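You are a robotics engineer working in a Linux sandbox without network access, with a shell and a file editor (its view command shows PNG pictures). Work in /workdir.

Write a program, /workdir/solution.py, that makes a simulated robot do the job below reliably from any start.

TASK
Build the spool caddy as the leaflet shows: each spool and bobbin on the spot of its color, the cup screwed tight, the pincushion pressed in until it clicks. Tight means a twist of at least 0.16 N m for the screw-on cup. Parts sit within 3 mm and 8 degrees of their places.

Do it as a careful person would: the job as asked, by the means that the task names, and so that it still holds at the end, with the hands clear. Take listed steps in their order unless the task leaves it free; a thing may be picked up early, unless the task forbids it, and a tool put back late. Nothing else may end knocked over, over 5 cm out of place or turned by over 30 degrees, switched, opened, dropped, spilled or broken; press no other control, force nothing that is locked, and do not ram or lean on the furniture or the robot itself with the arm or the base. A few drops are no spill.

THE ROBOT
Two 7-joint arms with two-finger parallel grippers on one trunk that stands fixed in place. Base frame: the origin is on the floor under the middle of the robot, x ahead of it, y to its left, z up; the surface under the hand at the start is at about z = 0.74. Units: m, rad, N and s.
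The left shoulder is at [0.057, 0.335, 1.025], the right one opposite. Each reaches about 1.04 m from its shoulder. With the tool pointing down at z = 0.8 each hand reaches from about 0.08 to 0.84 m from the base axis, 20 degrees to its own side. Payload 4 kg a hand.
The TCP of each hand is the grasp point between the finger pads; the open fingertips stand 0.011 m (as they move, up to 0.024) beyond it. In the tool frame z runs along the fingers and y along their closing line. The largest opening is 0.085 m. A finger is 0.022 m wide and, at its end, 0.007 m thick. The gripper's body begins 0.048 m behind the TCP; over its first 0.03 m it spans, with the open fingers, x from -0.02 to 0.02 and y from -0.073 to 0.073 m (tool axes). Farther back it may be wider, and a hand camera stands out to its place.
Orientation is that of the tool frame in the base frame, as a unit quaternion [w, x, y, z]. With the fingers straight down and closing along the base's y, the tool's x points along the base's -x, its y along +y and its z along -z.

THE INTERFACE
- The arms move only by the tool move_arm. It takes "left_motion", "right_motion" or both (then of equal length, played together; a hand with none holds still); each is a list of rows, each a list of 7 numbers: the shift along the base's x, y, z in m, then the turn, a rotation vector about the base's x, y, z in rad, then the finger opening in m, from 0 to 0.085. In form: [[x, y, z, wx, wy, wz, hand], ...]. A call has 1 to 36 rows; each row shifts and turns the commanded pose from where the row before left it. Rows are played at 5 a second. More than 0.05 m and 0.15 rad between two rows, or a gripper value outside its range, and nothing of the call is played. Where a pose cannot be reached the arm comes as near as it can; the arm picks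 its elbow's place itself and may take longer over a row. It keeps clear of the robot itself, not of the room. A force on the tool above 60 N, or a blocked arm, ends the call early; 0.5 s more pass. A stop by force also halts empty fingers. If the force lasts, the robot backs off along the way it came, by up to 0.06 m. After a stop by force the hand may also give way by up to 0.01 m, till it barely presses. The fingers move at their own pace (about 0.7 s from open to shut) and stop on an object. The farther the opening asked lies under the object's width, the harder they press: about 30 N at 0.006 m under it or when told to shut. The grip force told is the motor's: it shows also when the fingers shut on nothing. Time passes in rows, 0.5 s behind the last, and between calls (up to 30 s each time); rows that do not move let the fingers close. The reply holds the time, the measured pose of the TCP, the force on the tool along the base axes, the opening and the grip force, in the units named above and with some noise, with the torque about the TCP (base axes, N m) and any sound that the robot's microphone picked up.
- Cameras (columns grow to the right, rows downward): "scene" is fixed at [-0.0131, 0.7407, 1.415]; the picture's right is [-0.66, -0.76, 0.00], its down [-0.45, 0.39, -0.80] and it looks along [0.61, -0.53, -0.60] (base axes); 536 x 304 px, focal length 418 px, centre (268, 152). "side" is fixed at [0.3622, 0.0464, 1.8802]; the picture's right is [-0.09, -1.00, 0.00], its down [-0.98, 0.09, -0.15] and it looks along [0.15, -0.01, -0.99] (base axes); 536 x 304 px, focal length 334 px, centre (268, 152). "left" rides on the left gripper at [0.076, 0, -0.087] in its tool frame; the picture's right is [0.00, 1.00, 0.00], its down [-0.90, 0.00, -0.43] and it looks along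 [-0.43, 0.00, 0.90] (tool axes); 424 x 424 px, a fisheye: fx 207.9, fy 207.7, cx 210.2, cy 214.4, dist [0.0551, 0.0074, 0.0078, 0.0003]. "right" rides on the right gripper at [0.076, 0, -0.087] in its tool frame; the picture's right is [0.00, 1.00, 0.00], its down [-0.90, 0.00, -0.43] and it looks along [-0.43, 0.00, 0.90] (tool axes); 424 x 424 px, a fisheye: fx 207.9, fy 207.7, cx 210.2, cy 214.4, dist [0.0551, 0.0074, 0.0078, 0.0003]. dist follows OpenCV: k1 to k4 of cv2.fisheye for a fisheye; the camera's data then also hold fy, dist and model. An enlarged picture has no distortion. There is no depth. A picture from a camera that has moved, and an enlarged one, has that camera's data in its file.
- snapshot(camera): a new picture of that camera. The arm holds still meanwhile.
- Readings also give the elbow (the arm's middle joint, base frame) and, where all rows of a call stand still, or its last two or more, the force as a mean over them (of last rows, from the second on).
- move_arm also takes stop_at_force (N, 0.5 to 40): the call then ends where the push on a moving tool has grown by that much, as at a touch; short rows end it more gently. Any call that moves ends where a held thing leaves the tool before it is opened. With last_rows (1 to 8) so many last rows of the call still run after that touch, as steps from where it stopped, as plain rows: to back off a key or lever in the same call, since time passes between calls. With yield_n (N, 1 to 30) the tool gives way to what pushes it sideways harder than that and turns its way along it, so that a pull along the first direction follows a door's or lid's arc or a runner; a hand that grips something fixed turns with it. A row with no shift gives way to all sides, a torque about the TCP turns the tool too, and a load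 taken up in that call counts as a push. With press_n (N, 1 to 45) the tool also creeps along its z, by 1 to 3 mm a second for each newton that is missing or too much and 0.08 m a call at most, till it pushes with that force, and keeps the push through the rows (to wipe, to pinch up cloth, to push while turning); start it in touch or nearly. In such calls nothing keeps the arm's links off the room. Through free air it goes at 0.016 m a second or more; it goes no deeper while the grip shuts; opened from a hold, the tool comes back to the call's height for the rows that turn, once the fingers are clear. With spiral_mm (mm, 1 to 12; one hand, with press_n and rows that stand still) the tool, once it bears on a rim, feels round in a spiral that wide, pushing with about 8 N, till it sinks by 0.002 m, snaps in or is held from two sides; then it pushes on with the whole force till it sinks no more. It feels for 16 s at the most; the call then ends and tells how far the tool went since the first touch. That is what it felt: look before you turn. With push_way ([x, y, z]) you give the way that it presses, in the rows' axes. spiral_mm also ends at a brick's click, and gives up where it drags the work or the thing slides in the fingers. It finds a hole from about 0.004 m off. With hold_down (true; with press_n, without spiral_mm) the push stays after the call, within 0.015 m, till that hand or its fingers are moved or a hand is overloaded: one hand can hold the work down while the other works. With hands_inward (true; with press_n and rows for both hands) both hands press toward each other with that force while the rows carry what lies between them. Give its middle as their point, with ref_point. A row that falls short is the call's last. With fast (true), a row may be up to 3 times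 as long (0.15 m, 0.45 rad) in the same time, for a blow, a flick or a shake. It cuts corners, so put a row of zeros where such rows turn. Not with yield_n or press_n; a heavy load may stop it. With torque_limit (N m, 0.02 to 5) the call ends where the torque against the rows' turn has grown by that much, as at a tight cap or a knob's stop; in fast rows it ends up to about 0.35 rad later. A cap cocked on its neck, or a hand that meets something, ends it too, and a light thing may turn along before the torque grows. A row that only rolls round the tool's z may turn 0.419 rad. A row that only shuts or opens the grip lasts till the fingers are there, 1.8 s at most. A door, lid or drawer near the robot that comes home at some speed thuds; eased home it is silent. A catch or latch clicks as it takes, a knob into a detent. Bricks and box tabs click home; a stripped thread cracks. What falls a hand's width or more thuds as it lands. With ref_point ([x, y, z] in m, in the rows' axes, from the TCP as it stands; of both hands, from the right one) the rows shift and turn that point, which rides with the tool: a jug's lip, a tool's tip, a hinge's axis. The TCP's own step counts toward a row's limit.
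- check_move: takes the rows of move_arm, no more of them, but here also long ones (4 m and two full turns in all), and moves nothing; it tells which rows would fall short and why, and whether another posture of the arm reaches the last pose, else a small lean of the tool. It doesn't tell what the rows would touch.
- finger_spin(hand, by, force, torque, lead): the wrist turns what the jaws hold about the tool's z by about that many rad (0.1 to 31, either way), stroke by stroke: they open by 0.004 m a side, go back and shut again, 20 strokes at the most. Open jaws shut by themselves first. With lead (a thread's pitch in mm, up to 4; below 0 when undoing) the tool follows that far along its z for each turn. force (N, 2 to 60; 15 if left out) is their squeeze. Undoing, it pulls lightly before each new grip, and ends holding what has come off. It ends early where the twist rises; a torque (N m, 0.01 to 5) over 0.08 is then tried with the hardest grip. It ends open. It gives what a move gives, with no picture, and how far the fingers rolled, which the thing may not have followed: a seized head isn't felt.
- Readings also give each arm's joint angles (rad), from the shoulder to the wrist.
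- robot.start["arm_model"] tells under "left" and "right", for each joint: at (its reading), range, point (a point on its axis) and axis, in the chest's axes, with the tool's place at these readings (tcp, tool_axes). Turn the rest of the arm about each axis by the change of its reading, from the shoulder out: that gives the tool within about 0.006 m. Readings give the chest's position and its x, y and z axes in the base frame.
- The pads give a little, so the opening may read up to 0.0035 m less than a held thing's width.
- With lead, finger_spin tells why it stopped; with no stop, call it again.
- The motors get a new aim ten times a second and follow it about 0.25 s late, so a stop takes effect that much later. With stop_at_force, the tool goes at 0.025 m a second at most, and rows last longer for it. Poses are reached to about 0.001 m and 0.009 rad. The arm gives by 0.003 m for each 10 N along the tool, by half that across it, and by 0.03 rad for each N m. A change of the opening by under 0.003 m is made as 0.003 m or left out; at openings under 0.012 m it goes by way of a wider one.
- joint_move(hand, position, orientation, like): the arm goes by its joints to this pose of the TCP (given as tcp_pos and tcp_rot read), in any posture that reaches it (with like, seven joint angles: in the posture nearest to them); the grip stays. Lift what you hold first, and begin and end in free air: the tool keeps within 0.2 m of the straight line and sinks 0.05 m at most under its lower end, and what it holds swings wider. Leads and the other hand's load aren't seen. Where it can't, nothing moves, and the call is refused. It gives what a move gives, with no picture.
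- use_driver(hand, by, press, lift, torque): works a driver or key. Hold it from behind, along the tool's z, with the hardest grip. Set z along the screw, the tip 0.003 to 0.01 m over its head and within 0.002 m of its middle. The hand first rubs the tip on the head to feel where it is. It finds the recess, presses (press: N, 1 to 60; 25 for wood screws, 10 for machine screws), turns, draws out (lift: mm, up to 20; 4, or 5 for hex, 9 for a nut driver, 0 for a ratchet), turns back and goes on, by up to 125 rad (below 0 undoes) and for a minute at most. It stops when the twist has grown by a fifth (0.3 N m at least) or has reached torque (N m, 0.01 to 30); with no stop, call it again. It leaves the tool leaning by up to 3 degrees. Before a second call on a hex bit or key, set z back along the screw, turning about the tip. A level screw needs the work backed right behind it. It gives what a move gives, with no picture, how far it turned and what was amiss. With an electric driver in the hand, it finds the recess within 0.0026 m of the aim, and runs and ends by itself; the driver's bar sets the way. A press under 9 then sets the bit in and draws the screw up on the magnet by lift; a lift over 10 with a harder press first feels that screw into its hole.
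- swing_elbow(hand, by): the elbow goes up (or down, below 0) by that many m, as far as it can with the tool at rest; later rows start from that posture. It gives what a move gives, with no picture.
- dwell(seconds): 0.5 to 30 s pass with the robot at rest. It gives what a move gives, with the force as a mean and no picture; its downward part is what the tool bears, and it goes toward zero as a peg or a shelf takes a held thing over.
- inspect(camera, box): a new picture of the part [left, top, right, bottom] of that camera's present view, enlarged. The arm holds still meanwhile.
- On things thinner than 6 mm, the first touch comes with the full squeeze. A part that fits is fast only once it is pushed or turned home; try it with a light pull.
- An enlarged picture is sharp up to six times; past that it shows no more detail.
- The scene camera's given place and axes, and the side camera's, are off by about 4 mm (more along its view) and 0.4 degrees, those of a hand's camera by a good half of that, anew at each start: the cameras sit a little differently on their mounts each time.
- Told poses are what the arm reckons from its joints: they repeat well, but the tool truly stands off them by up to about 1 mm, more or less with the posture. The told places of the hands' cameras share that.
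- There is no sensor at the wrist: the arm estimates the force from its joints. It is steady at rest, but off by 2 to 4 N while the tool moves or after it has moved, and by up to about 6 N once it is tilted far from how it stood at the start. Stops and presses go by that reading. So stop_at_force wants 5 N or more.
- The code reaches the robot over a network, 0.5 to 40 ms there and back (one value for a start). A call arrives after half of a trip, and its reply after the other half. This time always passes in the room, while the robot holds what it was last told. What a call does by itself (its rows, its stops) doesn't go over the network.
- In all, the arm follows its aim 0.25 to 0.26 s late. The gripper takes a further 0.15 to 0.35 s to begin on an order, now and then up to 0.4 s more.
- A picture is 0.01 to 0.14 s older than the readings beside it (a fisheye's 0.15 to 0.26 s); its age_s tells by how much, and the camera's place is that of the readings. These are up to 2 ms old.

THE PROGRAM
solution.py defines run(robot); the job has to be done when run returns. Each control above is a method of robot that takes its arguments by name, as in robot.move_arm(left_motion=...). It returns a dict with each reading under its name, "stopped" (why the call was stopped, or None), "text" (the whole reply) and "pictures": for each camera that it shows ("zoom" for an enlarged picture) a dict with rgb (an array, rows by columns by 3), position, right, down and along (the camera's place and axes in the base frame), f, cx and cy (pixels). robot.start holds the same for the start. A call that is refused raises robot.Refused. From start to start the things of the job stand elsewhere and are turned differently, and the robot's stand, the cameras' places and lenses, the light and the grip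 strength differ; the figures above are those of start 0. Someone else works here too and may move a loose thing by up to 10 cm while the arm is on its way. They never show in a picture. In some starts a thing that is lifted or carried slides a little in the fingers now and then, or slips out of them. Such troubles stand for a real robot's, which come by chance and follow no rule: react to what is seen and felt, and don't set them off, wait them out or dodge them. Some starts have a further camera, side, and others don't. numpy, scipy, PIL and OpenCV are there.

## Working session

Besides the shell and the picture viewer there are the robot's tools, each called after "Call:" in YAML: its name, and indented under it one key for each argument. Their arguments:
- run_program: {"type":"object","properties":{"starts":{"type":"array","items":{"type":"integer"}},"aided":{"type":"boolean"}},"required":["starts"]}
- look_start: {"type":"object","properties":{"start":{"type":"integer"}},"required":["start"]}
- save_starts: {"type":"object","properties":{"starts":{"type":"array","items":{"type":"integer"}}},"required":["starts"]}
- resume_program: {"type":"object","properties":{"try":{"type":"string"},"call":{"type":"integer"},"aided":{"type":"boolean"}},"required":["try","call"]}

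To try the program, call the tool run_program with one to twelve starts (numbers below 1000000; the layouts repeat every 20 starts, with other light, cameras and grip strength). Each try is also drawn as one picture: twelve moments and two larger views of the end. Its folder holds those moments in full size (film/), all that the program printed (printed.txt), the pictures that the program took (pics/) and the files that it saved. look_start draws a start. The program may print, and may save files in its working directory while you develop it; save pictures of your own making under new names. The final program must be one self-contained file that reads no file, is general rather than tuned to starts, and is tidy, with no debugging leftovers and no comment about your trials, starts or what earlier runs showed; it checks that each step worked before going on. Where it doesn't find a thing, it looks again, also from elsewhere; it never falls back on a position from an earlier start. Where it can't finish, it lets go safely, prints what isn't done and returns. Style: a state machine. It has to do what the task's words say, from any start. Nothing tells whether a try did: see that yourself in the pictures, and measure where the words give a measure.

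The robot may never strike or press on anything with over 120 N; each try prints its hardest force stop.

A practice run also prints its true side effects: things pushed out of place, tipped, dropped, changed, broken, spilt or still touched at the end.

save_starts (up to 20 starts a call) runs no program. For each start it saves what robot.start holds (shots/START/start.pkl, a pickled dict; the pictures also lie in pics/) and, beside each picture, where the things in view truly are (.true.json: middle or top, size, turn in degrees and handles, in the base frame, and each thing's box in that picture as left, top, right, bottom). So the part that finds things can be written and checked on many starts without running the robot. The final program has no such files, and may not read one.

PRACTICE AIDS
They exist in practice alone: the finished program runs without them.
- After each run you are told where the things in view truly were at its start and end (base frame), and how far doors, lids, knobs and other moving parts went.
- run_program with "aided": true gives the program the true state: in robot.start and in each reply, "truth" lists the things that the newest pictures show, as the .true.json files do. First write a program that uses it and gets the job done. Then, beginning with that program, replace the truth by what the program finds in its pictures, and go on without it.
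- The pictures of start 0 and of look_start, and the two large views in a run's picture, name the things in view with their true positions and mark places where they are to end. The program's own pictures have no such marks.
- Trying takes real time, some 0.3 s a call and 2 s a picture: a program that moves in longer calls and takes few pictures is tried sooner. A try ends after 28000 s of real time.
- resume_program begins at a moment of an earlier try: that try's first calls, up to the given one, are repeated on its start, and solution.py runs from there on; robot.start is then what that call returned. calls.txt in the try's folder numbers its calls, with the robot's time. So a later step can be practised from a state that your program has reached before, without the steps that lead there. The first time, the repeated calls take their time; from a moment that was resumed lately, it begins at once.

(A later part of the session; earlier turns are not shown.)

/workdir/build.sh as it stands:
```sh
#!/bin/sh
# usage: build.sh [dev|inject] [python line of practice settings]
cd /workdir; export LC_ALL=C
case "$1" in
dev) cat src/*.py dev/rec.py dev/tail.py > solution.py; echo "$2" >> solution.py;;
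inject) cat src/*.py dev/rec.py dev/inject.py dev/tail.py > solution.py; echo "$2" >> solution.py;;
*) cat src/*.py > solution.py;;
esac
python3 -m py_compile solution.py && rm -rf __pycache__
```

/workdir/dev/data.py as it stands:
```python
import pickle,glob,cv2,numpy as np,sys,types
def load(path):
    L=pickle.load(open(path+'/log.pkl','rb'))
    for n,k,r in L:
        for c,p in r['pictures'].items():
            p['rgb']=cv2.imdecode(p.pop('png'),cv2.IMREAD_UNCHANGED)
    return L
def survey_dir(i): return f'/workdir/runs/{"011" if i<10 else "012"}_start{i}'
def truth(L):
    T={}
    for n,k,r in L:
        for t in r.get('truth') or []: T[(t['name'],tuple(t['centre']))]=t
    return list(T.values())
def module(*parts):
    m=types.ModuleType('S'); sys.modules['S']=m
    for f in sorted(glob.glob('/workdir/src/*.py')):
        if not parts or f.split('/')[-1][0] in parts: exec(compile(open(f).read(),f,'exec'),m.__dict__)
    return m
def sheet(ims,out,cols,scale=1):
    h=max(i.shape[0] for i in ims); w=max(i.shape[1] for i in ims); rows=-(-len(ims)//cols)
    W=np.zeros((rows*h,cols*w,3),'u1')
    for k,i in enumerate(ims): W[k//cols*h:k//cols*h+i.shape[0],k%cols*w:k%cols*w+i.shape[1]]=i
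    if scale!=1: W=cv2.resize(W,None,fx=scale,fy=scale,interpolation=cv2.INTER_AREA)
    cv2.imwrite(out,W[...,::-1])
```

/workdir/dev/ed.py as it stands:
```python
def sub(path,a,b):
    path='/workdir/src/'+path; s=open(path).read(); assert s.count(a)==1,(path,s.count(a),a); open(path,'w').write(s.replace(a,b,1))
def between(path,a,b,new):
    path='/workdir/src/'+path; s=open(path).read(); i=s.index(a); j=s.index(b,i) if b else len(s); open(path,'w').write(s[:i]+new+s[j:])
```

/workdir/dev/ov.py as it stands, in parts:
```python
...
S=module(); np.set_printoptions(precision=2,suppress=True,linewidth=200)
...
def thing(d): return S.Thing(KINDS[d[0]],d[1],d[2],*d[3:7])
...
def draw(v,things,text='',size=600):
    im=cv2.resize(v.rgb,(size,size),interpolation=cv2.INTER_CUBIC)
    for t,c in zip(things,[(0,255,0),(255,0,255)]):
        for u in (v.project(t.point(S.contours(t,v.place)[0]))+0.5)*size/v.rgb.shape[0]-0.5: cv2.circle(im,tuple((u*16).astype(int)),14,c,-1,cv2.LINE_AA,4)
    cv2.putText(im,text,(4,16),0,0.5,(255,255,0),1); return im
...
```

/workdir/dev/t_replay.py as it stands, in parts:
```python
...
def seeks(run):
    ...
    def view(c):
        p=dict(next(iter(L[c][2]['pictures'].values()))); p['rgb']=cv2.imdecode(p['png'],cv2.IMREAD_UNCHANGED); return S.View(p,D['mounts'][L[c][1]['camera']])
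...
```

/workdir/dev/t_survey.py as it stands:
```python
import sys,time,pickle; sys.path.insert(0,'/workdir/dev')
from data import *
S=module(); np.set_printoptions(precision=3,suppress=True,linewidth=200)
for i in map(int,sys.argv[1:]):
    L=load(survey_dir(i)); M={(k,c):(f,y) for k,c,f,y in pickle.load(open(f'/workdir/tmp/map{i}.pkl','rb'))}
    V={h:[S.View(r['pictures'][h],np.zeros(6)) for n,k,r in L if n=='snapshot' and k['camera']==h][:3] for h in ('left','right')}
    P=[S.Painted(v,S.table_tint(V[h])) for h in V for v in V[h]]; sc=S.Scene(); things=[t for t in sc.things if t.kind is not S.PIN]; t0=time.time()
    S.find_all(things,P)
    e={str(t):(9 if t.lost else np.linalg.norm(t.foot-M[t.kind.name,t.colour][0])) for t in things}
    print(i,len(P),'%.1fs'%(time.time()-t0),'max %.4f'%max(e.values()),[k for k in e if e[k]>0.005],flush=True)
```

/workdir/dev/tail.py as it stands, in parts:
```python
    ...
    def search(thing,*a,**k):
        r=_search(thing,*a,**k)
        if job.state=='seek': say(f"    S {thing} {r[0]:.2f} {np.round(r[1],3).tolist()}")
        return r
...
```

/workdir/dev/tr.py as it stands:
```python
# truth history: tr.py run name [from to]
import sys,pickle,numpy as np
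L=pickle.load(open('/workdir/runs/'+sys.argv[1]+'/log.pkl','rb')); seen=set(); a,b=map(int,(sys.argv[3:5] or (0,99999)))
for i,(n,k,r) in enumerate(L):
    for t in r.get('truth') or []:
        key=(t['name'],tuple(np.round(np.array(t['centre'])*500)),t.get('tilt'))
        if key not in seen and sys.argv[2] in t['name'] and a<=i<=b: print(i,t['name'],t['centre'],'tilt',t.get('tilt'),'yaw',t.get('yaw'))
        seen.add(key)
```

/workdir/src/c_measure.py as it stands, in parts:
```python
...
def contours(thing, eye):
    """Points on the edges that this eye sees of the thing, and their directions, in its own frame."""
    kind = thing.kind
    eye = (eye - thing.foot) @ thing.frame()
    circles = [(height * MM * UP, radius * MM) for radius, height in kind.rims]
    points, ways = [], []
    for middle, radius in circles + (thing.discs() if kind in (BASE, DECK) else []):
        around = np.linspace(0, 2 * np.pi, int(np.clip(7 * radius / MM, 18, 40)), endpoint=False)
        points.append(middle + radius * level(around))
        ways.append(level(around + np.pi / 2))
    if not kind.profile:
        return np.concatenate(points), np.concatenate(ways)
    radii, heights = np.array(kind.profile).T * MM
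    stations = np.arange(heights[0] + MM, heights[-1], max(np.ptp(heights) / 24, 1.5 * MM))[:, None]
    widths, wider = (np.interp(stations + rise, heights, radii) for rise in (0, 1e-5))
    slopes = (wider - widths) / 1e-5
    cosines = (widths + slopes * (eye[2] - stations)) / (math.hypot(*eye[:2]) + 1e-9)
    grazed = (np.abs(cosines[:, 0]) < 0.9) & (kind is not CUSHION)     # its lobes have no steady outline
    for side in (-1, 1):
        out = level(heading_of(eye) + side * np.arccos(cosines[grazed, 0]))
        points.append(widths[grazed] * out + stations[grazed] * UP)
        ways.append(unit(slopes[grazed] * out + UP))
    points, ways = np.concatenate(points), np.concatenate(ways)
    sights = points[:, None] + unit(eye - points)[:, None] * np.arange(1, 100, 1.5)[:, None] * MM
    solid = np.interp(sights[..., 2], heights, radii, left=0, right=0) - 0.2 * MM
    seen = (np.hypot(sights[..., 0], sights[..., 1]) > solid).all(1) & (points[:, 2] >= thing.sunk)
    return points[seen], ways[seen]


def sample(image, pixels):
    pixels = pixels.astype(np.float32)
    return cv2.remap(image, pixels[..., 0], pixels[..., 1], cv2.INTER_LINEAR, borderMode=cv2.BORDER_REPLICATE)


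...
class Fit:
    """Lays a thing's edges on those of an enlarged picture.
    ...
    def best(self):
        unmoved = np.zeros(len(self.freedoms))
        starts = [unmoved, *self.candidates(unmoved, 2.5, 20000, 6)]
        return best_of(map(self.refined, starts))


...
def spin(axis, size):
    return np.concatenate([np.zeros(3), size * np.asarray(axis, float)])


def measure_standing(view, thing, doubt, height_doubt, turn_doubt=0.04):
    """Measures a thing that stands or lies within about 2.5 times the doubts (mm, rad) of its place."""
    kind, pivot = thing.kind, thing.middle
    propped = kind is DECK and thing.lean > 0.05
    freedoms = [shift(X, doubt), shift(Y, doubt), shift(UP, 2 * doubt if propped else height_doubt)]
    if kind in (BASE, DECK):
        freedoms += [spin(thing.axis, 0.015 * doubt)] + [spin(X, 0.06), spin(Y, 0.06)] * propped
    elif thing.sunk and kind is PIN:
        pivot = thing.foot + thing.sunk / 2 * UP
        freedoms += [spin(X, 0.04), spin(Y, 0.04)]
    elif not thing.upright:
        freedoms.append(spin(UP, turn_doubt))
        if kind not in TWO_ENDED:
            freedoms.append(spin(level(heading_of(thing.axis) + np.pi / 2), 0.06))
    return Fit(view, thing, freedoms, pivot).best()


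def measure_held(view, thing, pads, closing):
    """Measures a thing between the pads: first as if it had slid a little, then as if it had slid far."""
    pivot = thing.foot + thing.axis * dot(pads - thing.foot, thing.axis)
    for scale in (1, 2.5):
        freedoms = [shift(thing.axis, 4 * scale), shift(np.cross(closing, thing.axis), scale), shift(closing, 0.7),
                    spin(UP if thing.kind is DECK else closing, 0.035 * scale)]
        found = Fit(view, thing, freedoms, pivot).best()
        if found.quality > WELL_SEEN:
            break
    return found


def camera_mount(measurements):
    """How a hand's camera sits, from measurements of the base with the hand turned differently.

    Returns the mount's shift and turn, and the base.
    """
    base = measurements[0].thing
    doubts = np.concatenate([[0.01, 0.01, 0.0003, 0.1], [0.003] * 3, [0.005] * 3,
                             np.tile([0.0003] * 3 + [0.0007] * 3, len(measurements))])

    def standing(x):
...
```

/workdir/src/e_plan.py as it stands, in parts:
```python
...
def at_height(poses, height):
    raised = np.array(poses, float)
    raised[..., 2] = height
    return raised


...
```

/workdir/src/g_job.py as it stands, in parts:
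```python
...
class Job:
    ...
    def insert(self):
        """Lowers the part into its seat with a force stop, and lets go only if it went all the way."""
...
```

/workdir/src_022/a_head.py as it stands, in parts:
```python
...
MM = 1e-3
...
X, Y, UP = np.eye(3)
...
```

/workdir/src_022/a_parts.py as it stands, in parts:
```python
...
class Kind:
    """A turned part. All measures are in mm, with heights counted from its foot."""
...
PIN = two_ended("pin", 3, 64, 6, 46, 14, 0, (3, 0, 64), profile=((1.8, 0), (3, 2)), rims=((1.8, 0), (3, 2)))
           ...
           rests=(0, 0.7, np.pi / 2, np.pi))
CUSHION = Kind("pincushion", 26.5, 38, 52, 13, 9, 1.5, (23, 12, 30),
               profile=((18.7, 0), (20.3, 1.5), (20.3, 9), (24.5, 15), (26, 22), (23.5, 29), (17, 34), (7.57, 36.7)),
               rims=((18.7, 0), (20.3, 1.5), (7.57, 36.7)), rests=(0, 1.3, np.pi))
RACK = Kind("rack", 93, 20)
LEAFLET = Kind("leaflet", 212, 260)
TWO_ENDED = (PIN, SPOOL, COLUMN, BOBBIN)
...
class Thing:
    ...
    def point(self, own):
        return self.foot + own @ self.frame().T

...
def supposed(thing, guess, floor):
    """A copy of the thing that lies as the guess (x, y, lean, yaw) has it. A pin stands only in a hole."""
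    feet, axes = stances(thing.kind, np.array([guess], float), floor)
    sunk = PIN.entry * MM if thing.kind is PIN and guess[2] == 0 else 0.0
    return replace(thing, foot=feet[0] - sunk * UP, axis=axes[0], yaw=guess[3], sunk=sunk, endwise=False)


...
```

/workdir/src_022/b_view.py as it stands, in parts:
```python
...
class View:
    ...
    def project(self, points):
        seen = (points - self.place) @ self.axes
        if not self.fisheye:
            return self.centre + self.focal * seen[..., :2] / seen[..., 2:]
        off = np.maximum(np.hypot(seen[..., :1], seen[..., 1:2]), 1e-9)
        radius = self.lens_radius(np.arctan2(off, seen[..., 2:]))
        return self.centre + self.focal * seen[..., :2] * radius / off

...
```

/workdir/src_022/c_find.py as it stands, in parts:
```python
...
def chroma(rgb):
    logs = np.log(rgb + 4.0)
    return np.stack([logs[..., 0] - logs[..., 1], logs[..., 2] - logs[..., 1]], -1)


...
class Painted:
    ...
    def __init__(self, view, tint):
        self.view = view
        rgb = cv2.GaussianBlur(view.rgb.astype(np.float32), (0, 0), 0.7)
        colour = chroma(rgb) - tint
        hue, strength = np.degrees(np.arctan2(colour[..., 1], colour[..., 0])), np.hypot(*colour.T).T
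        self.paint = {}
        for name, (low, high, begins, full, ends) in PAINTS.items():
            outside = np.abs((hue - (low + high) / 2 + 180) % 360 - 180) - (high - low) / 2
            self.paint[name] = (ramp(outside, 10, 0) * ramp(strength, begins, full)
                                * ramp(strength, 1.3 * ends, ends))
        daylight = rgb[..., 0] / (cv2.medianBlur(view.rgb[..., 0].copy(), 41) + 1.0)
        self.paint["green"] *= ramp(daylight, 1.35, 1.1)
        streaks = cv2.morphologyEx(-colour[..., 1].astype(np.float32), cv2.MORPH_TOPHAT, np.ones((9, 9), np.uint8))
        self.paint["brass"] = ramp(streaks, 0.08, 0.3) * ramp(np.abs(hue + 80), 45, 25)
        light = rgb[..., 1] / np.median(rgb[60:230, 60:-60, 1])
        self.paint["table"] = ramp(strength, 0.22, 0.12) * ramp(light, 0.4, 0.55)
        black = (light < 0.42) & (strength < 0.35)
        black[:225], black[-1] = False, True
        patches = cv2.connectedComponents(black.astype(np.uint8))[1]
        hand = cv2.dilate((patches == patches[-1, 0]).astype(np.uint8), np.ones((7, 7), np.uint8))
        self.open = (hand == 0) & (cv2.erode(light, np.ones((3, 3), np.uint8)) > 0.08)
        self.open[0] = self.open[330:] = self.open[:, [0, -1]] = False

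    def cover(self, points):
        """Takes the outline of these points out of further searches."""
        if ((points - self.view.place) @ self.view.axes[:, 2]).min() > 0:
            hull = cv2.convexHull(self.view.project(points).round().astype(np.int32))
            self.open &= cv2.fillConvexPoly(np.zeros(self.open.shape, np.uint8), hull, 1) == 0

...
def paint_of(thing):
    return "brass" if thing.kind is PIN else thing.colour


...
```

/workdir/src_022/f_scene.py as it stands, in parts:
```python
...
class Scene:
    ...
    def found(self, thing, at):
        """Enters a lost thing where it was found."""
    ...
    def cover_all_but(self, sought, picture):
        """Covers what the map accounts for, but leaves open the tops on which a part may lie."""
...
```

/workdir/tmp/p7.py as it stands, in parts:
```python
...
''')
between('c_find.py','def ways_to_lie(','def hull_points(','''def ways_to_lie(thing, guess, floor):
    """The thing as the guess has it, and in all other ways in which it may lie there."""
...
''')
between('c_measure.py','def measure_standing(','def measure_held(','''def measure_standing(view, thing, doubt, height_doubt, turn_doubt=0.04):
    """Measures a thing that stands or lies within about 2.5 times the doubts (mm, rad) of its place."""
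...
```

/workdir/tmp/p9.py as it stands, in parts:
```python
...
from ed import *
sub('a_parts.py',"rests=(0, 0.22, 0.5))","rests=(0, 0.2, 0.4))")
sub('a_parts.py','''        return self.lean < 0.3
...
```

```bash
cd /workdir; python3 - <<'E'
import sys; sys.path.insert(0,'dev')
from ed import *
sub('c_find.py','''        daylight =''','''        near_red = cv2.dilate(self.paint["red"], np.ones((15, 15), np.uint8))
        self.paint["felt on wood"] = np.maximum(self.paint["red"], self.paint["wood"] * near_red)
        daylight =''')
sub('c_find.py','''    return "brass" if thing.kind is PIN else thing.colour''','''    return {PIN: "brass", CUSHION: "felt on wood"}.get(thing.kind, thing.colour)''')
sub('c_find.py','''        if ((points - self.view.place) @ self.view.axes[:, 2]).min() > 0:
''','''        points = points[(points - self.view.place) @ self.view.axes[:, 2] > 0]
        if len(points):
''')
sub('a_parts.py','rims=((18.7, 0), (20.3, 1.5), (7.57, 36.7))','rims=((18.7, 0), (20.3, 1.5), (20.3, 9), (7.57, 36.7))')
sub('c_measure.py','''    grazed = (np.abs(cosines[:, 0]) < 0.9) & (kind is not CUSHION)     # its lobes have no steady outline
''','''    grazed = (np.abs(cosines[:, 0]) < 0.9) & (kind is not CUSHION or not thing.upright)     # its lobes are uneven
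''')
sub('c_measure.py','''    elif not thing.upright:
        freedoms.append(spin(UP, turn_doubt))
''','''    elif kind is CUSHION and thing.plumb and not thing.upright:
        freedoms += [spin(X, 0.08), spin(Y, 0.08)]
    elif not thing.upright:
        freedoms.append(spin(UP, turn_doubt))
''')
E
(K=pincushion python3 dev/t_replay.py 0 025_start107 025_start110 > tmp/o0.txt &  K=pincushion python3 dev/t_replay.py 1 025_start101 025_start113 022_start104 022_start107 > tmp/o1.txt; wait); cat tmp/o0.txt tmp/o1.txt | cut -c1-150; python3 -c "
import cv2,numpy as np
cv2.imwrite('tmp/a.png',np.vstack([cv2.imread('tmp/s0.png'),cv2.imread('tmp/s1.png')]))"
```

```text
start107 [233] pincushion lead 0.93 [ 0.   -0.03] q0.92 like 0.91 lean 0.00 | other 0.53/0.58 0.50/0.50 0.48/0.74 0+4s
start107 [253] pincushion lead 0.90 [1.3  1.65] q0.60 like 0.79 lean 1.25 | other 0.51/0.81 0.47/0.47 0.46/0.68 0+3s
025_start107 pincushion 0.69 [0.71 0.28 1.3  1.36] out
start107 [315] pincushion lead 0.88 [1.3  0.47] q0.49 like 0.81 lean 1.45 | other 0.44/0.62 0.43/0.81 0.40/0.64 0+4s
025_start107 pincushion 0.68 [ 0.57 -0.16  0.   -0.1 ] out
025_start107 pincushion 0.74 [ 0.57 -0.16  0.   -0.08] out
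start107 [457] pincushion lead 0.90 [1.3  0.39] q0.63 like 0.79 lean 1.16 | other 0.44/0.71 0.44/0.79 0.43/0.53 0+4s
start110 [246] pincushion lead 0.93 [ 0.   -0.03] q1.00 like 0.93 lean 0.00 | other 0.49/0.75 0.48/0.69 0.47/0.77 0+3s
start110 [266] pincushion lead 0.81 [1.3  1.33] q0.75 like 0.64 lean 3.05 | other 0.50/0.68 0.50/0.74 0.49/0.57 0+3s
025_start110 pincushion 0.68 [0.66 0.19 0.   0.08] out
start110 [527] pincushion lead 0.70 [0.   0.13] q0.76 like 0.66 lean 3.06 | other 0.56/0.61 0.54/0.35 0.52/0.39 0+3s
start110 [564] pincushion lead 0.90 [1.3  0.86] q0.58 like 0.83 lean 1.29 | other 0.45/0.82 0.42/0.69 0.42/0.53 0+4s
start101 [201] pincushion lead 0.92 [ 0.   -0.18] q1.00 like 0.87 lean 0.00 | other 0.46/0.75 0.44/0.79 0.44/0.75 0+3s
start101 [222] pincushion lead 0.93 [ 0.   -0.18] q0.94 like 0.89 lean 0.00 | other 0.45/0.46 0.40/0.62 0.39/0.70 0+3s
start101 [243] pincushion lead 0.79 [0.   0.13] q0.87 like 0.74 lean 3.02 | other 0.51/0.56 0.51/0.58 0.50/0.53 0+3s
start101 [273] pincushion lead 0.67 [0.   0.08] q0.89 like 0.62 lean 3.09 | other 0.53/0.30 0.51/0.54 0.49/0.53 0+3s
start101 [312] pincushion lead 0.89 [1.3  2.33] q0.49 like 0.83 lean 1.23 | other 0.44/0.58 0.43/0.75 0.41/0.82 0+4s
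start101 [324] pincushion lead 0.89 [1.3 2.3] q0.53 like 0.82 lean 1.36 | other 0.50/0.85 0.49/0.82 0.44/0.57 0+4s
start113 [157] pincushion lead 0.93 [ 0.   -0.18] q1.00 like 0.93 lean 0.00 | other 0.58/0.77 0.57/0.77 0.52/0.77 0+3s
025_start113 pincushion 0.09 [ 0.56 -0.24  1.3   0.37] out
start113 [198] pincushion lead 0.92 [ 0.   -0.08] q1.00 like 0.92 lean 0.00 | other 0.48/0.71 0.48/0.74 0.45/0.66 0+4s
start104 [603] pincushion lead 0.82 [1.3  1.41] q0.50 like 0.73 lean 1.39 | other 0.48/0.53 0.44/0.46 0.42/0.46 0+3s
start104 [615] pincushion lead 0.83 [1.3  0.97] q0.55 like 0.74 lean 1.44 | other 0.44/0.63 0.44/0.42 0.43/0.76 0+3s
start104 [627] pincushion lead 0.82 [1.3  1.28] q0.59 like 0.73 lean 1.40 | other 0.46/0.76 0.43/0.53 0.42/0.75 0+3s
start104 [658] pincushion lead 0.82 [1.3  1.39] q0.53 like 0.80 lean 1.28 | other 0.43/0.60 0.42/0.57 0.42/0.74 0+3s
start104 [670] pincushion lead 0.83 [1.3  0.99] q0.54 like 0.71 lean 1.30 | other 0.45/0.73 0.42/0.47 0.40/0.51 0+3s
start104 [682] pincushion lead 0.82 [1.3  0.92] q0.53 like 0.72 lean 1.28 | other 0.44/0.59 0.43/0.53 0.41/0.60 0+3s
start104 [694] pincushion lead 0.81 [1.3  1.12] q0.58 like 0.76 lean 1.33 | other 0.46/0.53 0.44/0.57 0.41/0.54 0+3s
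start104 [708] pincushion lead 0.83 [1.3  1.31] q0.56 like 0.76 lean 1.45 | other 0.46/0.62 0.43/0.74 0.43/0.38 0+3s
start104 [720] pincushion lead 0.81 [1.3  0.97] q0.59 like 0.79 lean 1.44 | other 0.44/0.45 0.41/0.67 0.41/0.64 0+3s
start107 [708] pincushion lead 0.93 [ 0.   -0.08] q1.00 like 0.93 lean 0.00 | other 0.52/0.78 0.49/0.74 0.48/0.86 0+3s
```

View /workdir/tmp/a.png

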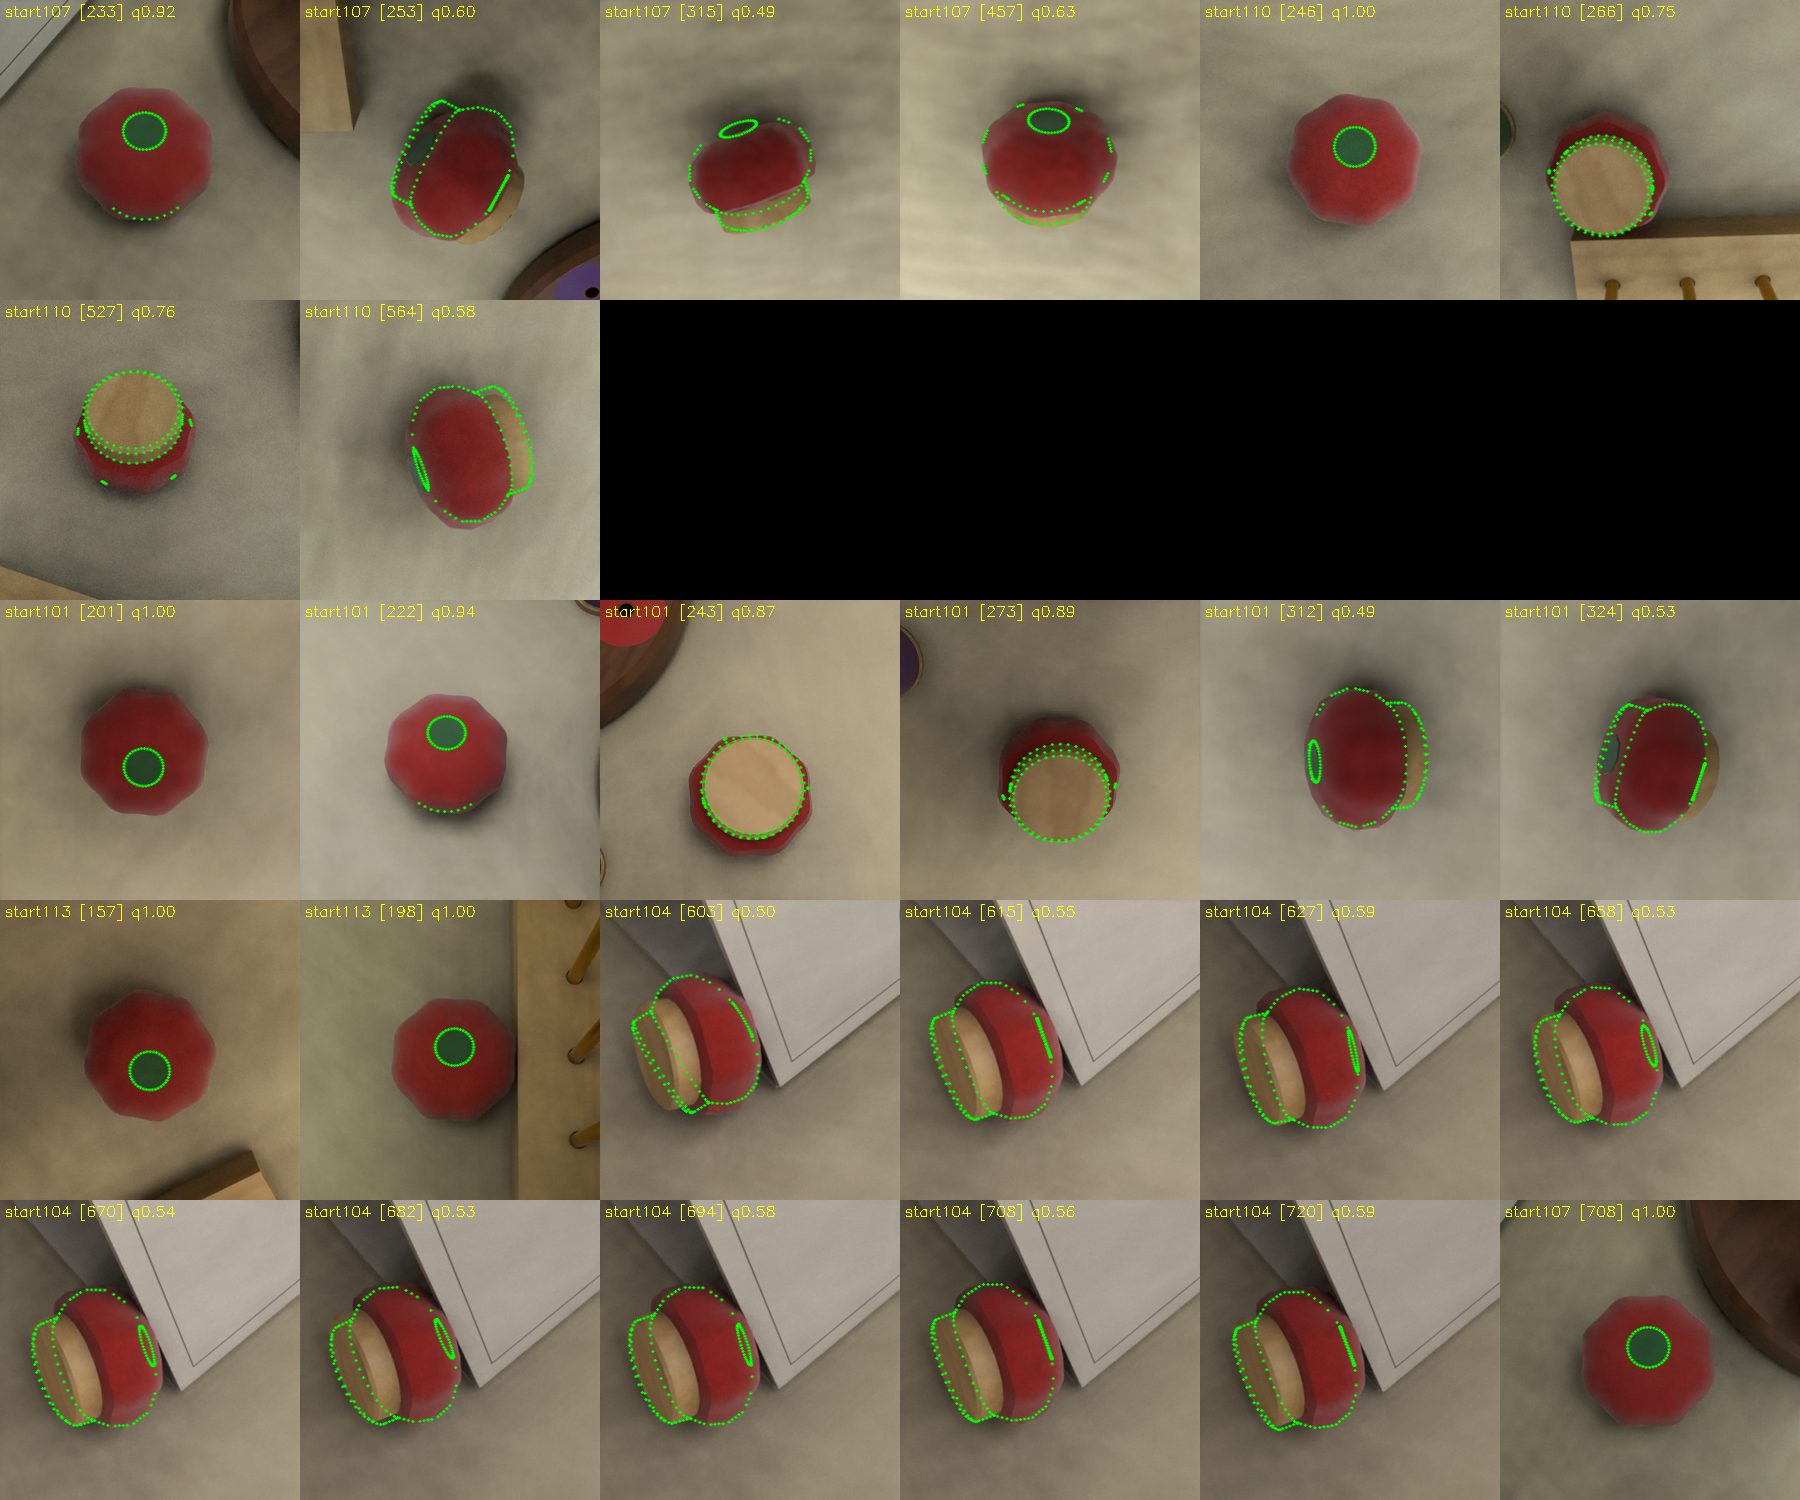

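```bash
cd /workdir; for r in 025_start107 025_start101 025_start113; do python3 dev/tr.py $r cushion | awk '$7>20 || $8>20' | head -8; done; cat > dev/t_cush.py <<'E'
import sys,time; sys.path.insert(0,'/workdir/dev')
from t_replay import *
want={'025_start107':(253,315,457),'025_start110':(564,),'025_start101':(312,324),'022_start104':(603,615)}
C=[]
for run,cs in want.items():
    for sc,t,P,z,c in seeks(run):
        if c and c[0] in cs:
            for p in P: sc.cover_all_but(t,p)
            score,g=S.search(t,P,sc.floor,(1.5,),t.foot[:2,None]+[-0.25,0.25]); C.append((run,c,t,z,g,sc))
def red_foot(m):
    p=S.contours(m.thing,m.view.place)[0]; p=p[p[:,2]<0.002]*[1,1,0]+[0,0,0.004]
    return (S.sample(S.chroma(m.view.rgb)[...,0].astype('f4'),m.view.project(m.thing.point(p))[None])>0.6).mean() if len(p) else 0
ims=[]
for run,c,t,z,g,sc in C:
    fits=[S.measure_standing(z,S.supposed(t,(*g[:2],lean,g[3]+i*np.pi/8),sc.floor),5,1.5,0.1) for lean in (1.2,1.5,1.8,2.1) for i in (-1,0,1,7,8,9)]
    fits.sort(key=lambda m:0.4*red_foot(m)-m.quality); b=fits[0]
    print(run,c,[(round(m.quality,2),round(red_foot(m),2),round(m.thing.lean,2),round(m.thing.bottom,4)) for m in fits[:3]])
    v=z; im=draw(v,[b.thing],f'{c} lean {b.thing.lean:.2f}',900); u=(v.project(b.thing.middle)*900/v.rgb.shape[0]).astype(int).clip(240,660); ims.append(im[u[1]-240:u[1]+240,u[0]-240:u[0]+240])
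sheet(ims,'/workdir/tmp/a.png',4)
E
python3 dev/t_cush.py | sed 's/np.float64//g'
```

```text
286 caddy pincushion [0.713, 0.28, 0.759] tilt 177 yaw -71.0
402 caddy pincushion [0.567, -0.164, 0.759] tilt 176 yaw 89.0
254 caddy pincushion [0.529, 0.218, 0.759] tilt 176 yaw -26.0
308 caddy pincushion [0.459, 0.167, 0.765] tilt 68 yaw 157.0
025_start107 [253] [((0.69), (0.0), 1.42, (0.7435)), ((0.56), (0.07), 1.23, (0.7412)), ((0.59), (0.22), 1.23, (0.7437))]
025_start107 [315] [((0.64), (0.0), 1.76, (0.7408)), ((0.49), (0.0), 1.19, (0.7399)), ((0.48), (0.0), 1.53, (0.7403))]
025_start107 [457] [((0.65), (0.04), 1.19, (0.7419)), ((0.65), (0.04), 1.2, (0.7417)), ((0.5), (0.1), 1.19, (0.74))]
025_start110 [564] [((0.61), (0.0), 1.17, (0.7431)), ((0.51), (0.0), 1.17, (0.7437)), ((0.47), (0.0), 1.6, (0.7401))]
025_start101 [312] [((0.62), (0.03), 1.18, (0.7421)), ((0.51), (0.0), 1.51, (0.7382)), ((0.47), (0.0), 1.53, (0.7402))]
025_start101 [324] [((0.71), (0.03), 1.17, (0.7418)), ((0.54), (0.03), 1.12, (0.7409)), ((0.5), (0.0), 1.35, (0.7417))]
022_start104 [603] [((0.61), (0.0), 1.9, (0.7397)), ((0.59), (0.0), 1.9, (0.7392)), ((0.49), (0.0), 1.52, (0.7419))]
022_start104 [615] [((0.58), (0.0), 1.49, (0.7408)), ((0.56), (0.0), 1.89, (0.7414)), ((0.54), (0.0), 1.89, (0.7405))]
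```

View /workdir/tmp/a.png

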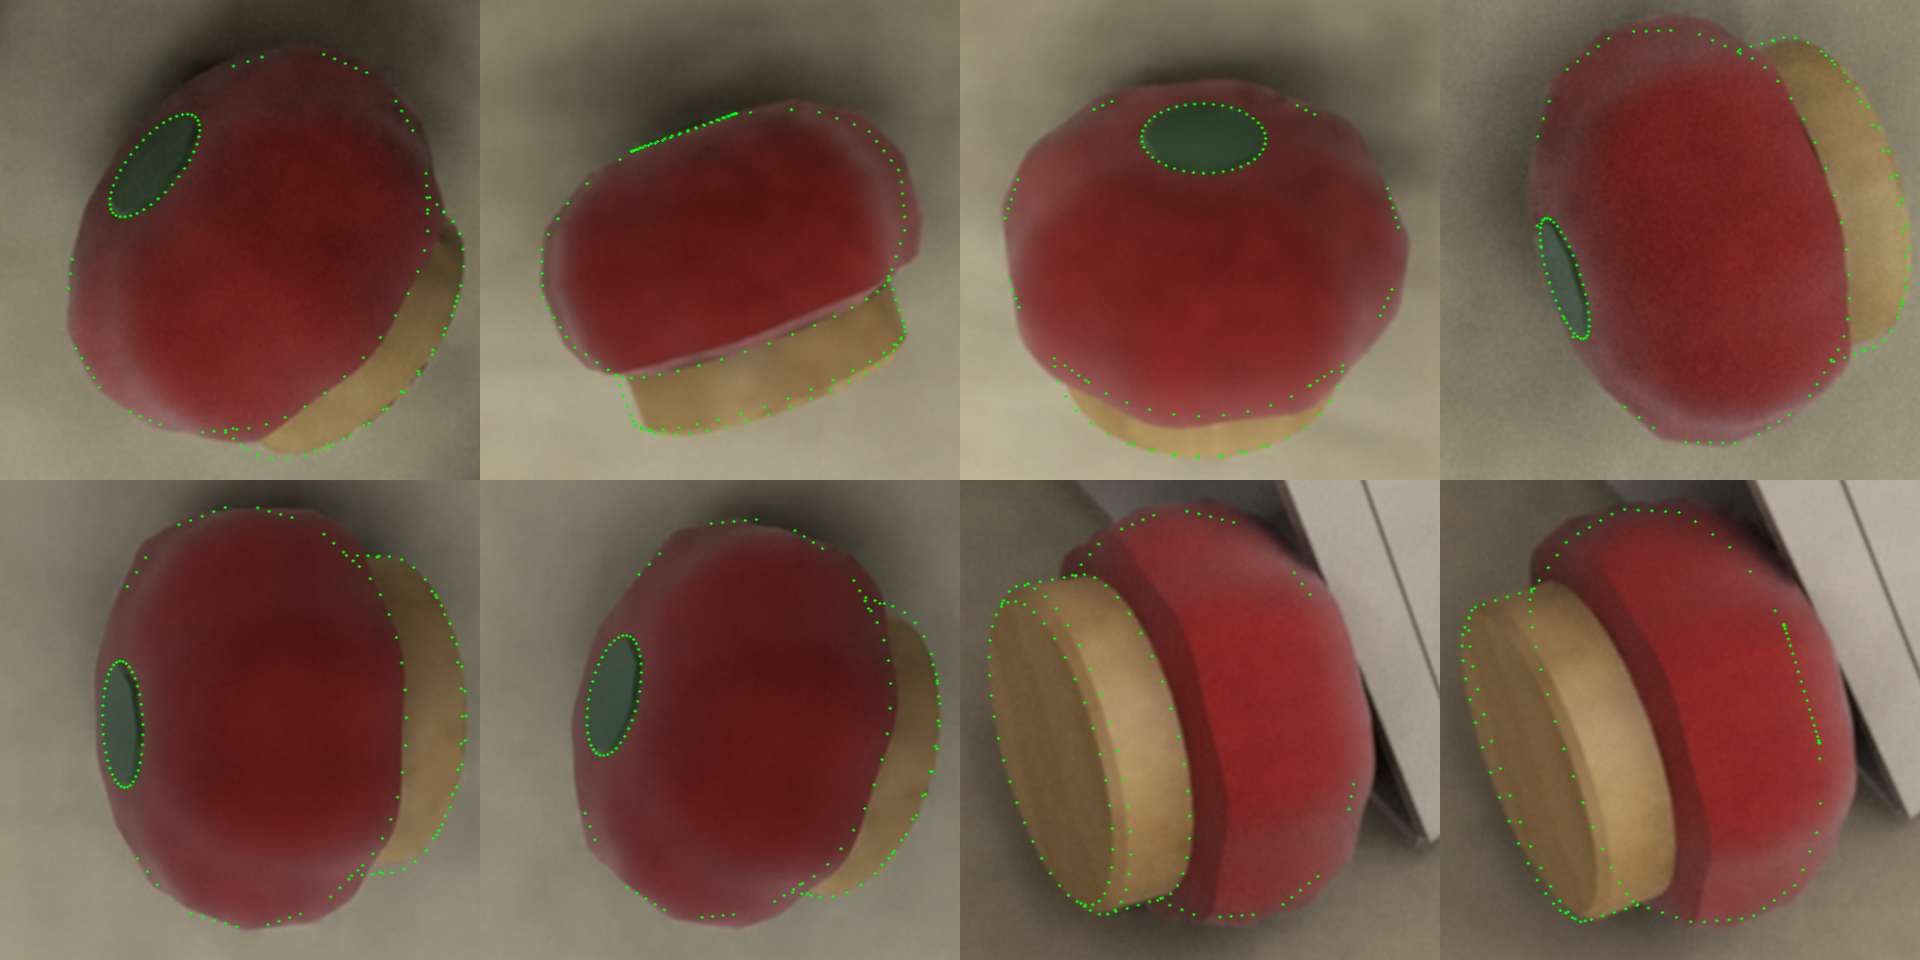

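```bash
cd /workdir; python3 - <<'E'
import sys; sys.path.insert(0,'dev')
from ed import *
between('a_parts.py','CUSHION = Kind','RACK = Kind','''CUSHION = Kind("pincushion", 26.5, 38, 52, 13, 9, 1.5, (23, 12, 30),
               profile=((18.7, 0), (20.3, 1.5), (20.3, 9.5), (24, 11.5), (26, 17), (26, 22), (23.7, 29), (17, 34.3),
                        (7.57, 36.7)),
               rims=((18.7, 0), (20.3, 1.5), (20.3, 9.5), (7.57, 36.7)), rests=(0, 1.2, 1.5, 1.85, np.pi))
''')
sub('c_measure.py','''    return Fit(view, thing, freedoms, pivot).best()


def measure_held''','''    found = Fit(view, thing, freedoms, pivot).best()
    if kind is CUSHION and not thing.upright:
        found.quality -= 0.4 * felt_on_foot(view, found.thing)
    return found


def felt_on_foot(view, cushion):
    """How much of the pincushion's wooden foot shows red, as it does if it lies the other way round."""
    points = contours(cushion, view.place)[0]
    pixels = view.project(cushion.point(at_height(points, 4 * MM)))
    red = sample(chroma(view.rgb)[..., 0].astype(np.float32), pixels[None])[0] > 0.6
    return np.average(red, weights=(points[:, 2] < 2 * MM) + 1e-6)


def measure_held''')
E
(K=pincushion python3 dev/t_replay.py 0 025_start107 025_start110 > tmp/o0.txt &  K=pincushion python3 dev/t_replay.py 1 025_start101 025_start113 022_start104 > tmp/o1.txt; wait); cat tmp/o0.txt tmp/o1.txt | grep -v "out$" | grep -v "lean 0.00" | cut -c1-150
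```

```text
start107 [253] pincushion lead 0.86 [1.2  1.78] q0.77 like 0.90 lean 1.41 | other 0.48/0.85 0.43/0.85 0.40/0.74 0+10s
start107 [315] pincushion lead 0.91 [1.2  0.55] q0.69 like 0.86 lean 1.73 | other 0.47/0.67 0.42/0.77 0.39/0.72 0+10s
start107 [457] pincushion lead 0.89 [1.2  0.47] q0.79 like 0.83 lean 1.21 | other 0.46/0.83 0.42/0.85 0.41/0.85 0+10s
start110 [266] pincushion lead 0.78 [1.2  1.33] q0.73 like 0.65 lean 3.07 | other 0.54/0.59 0.52/0.38 0.51/0.61 0+10s
start110 [527] pincushion lead 0.70 [ 0.   -0.08] q0.80 like 0.69 lean 3.06 | other 0.57/0.61 0.52/0.57 0.51/0.59 0+10s
start110 [564] pincushion lead 0.88 [1.2  0.99] q0.56 like 0.83 lean 1.27 | other 0.37/0.18 0.34/0.66 0.33/0.74 0+10s
start101 [243] pincushion lead 0.82 [1.2 1.6] q0.80 like 0.75 lean 3.04 | other 0.55/0.60 0.52/0.54 0.52/0.41 0+10s
start101 [273] pincushion lead 0.67 [0.   0.13] q0.82 like 0.64 lean 3.11 | other 0.56/0.52 0.52/0.54 0.50/0.49 0+10s
start101 [312] pincushion lead 0.86 [1.2 2.2] q0.63 like 0.83 lean 1.20 | other 0.50/0.84 0.50/0.85 0.41/0.74 0+10s
start101 [324] pincushion lead 0.87 [1.2  2.02] q0.71 like 0.84 lean 1.19 | other 0.52/0.86 0.47/0.85 0.43/0.87 0+10s
start104 [603] pincushion lead 0.81 [1.2  1.15] q0.87 like 0.67 lean 1.89 | other 0.53/0.79 0.51/0.58 0.44/0.48 0+7s
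start104 [615] pincushion lead 0.83 [1.2  1.12] q0.74 like 0.68 lean 1.89 | other 0.54/0.70 0.52/0.55 0.48/0.76 0+7s
start104 [627] pincushion lead 0.81 [1.2  1.34] q0.77 like 0.73 lean 1.89 | other 0.53/0.77 0.53/0.77 0.52/0.53 0+7s
start104 [658] pincushion lead 0.80 [1.2  1.39] q0.74 like 0.71 lean 1.89 | other 0.54/0.76 0.54/0.71 0.53/0.64 0+8s
start104 [670] pincushion lead 0.81 [1.2  1.39] q0.74 like 0.69 lean 1.89 | other 0.56/0.73 0.49/0.75 0.48/0.74 0+8s
start104 [682] pincushion lead 0.81 [1.2  0.86] q0.76 like 0.72 lean 1.89 | other 0.58/0.74 0.53/0.74 0.51/0.59 0+7s
start104 [694] pincushion lead 0.80 [1.2  1.02] q0.74 like 0.69 lean 1.89 | other 0.54/0.75 0.52/0.83 0.51/0.74 0+8s
start104 [708] pincushion lead 0.81 [1.2  1.31] q0.73 like 0.67 lean 1.89 | other 0.56/0.79 0.50/0.61 0.50/0.78 0+7s
start104 [720] pincushion lead 0.80 [1.2  1.47] q0.71 like 0.72 lean 1.89 | other 0.59/0.73 0.56/0.73 0.53/0.77 0+8s
```

```bash
cd /workdir; grep -h -B2 "FOUND cup" runs/02*/log.txt | grep -E "FOUND|M cup" | cut -c1-130 | grep -v "ax=\[0.0, 0.0, 1.0\]" | head -30; grep -h "plan cup" runs/02*/log.txt | grep -v "lean 0.00"
```

```text
    M cup q=0.74 d=[2.1, 3.8, -0.3] at=[0.8439, -0.1303, 0.7684] ax=[0.018, -0.012, -1.0] dyaw=1.990
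    M cup q=0.76 d=[0.0, -0.0, -0.2] at=[0.844, -0.1303, 0.7681] ax=[0.019, -0.012, -1.0] dyaw=0.001
   FOUND cup [0.844, -0.131, 0.747] [0.02, -0.01, -1.0] False
    M cup q=0.65 d=[1.1, 1.9, -1.4] at=[0.5682, -0.0032, 0.7465] ax=[0.583, -0.08, 0.808] dyaw=-0.055
   FOUND cup [0.58, -0.006, 0.761] [0.0, 0.0, 1.0] False
    M cup q=0.77 d=[2.9, -3.9, -0.2] at=[0.5989, -0.2851, 0.7685] ax=[-0.022, -0.011, -1.0] dyaw=-2.199
    M cup q=0.78 d=[-0.0, 0.0, -0.1] at=[0.5988, -0.2851, 0.7684] ax=[-0.022, -0.011, -1.0] dyaw=-0.000
   FOUND cup [0.598, -0.285, 0.747] [-0.02, -0.01, -1.0] False
    M cup q=0.51 d=[-0.4, -1.2, 1.5] at=[0.4295, 0.1151, 0.7658] ax=[0.112, -0.991, -0.073] dyaw=0.007
   FOUND cup [0.431, 0.093, 0.761] [0.0, 0.0, 1.0] False
    M cup q=0.74 d=[0.7, 4.2, -0.3] at=[0.7512, -0.2449, 0.7684] ax=[-0.02, -0.006, -1.0] dyaw=-2.564
    M cup q=0.74 d=[-0.0, 0.0, -0.2] at=[0.7511, -0.2448, 0.7682] ax=[-0.021, -0.006, -1.0] dyaw=-0.001
   FOUND cup [0.751, -0.245, 0.747] [-0.02, -0.01, -1.0] False
    M cup q=0.78 d=[-0.2, -0.2, -0.3] at=[0.751, -0.2451, 0.7684] ax=[-0.021, -0.002, -1.0] dyaw=-2.982
    M cup q=0.77 d=[-0.0, -0.0, -0.2] at=[0.7509, -0.2451, 0.7683] ax=[-0.021, -0.002, -1.0] dyaw=0.001
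   FOUND cup [0.751, -0.245, 0.747] [-0.02, -0.0, -1.0] False
    M cup q=0.61 d=[-0.7, 1.4, -0.2] at=[0.5624, 0.0532, 0.7641] ax=[-0.849, -0.528, 0.009] dyaw=0.007
   FOUND cup [0.544, 0.042, 0.761] [0.0, 0.0, 1.0] False
    M cup q=0.51 d=[-7.2, -2.6, 0.0] at=[0.7334, -0.2545, 0.7687] ax=[0.087, 0.012, -0.996] dyaw=-2.878
   FOUND cup [0.741, -0.252, 0.761] [0.0, 0.0, 1.0] False
   plan cup right [0.84, -0.135, 0.763, -2.301, -0.6] lean 3.12
   plan cup right [0.598, -0.279, 0.763, 1.583, -0.6] lean 3.12
   plan cup right [0.748, -0.24, 0.764, 2.073, -0.6] lean 3.12  
   plan cup right [0.749, -0.251, 0.764, -1.828, -0.6] lean 3.12  
```

```bash
cd /workdir; (python3 dev/t_survey.py 0 1 2 3 4 5 6 7 8 9 > tmp/o0.txt & python3 dev/t_survey.py 10 11 12 13 14 15 16 17 18 19 > tmp/o1.txt; wait); cat tmp/o0.txt tmp/o1.txt | cut -c1-200
```

```text
0 6 8.0s max 0.0021 []
1 6 7.5s max 0.0026 []
2 6 7.4s max 0.0027 []
3 6 7.7s max 0.0029 []
4 6 7.4s max 0.0035 []
5 6 7.7s max 0.0033 []
6 6 7.5s max 0.0029 []
7 6 7.6s max 0.0033 []
8 6 7.5s max 0.0036 []
9 6 7.4s max 0.0029 []
10 6 7.7s max 0.0021 []
11 6 7.2s max 0.0026 []
12 6 7.3s max 0.0064 ['green spool']
13 6 7.6s max 0.0021 []
14 6 7.6s max 0.0019 []
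15 6 7.5s max 0.0022 []
16 6 7.9s max 0.0054 ['leaflet']
17 6 8.0s max 0.0018 []
18 6 7.3s max 0.0031 []
19 6 7.3s max 0.0035 []
```

```bash
cd /workdir; ./build.sh inject "ODDS={PIN:0.6,SPOOL:0.6,BOBBIN:0.7,COLUMN:.7,DECK:.3,CUP:.7,CUSHION:.7}"
```

```text
(no output)
```

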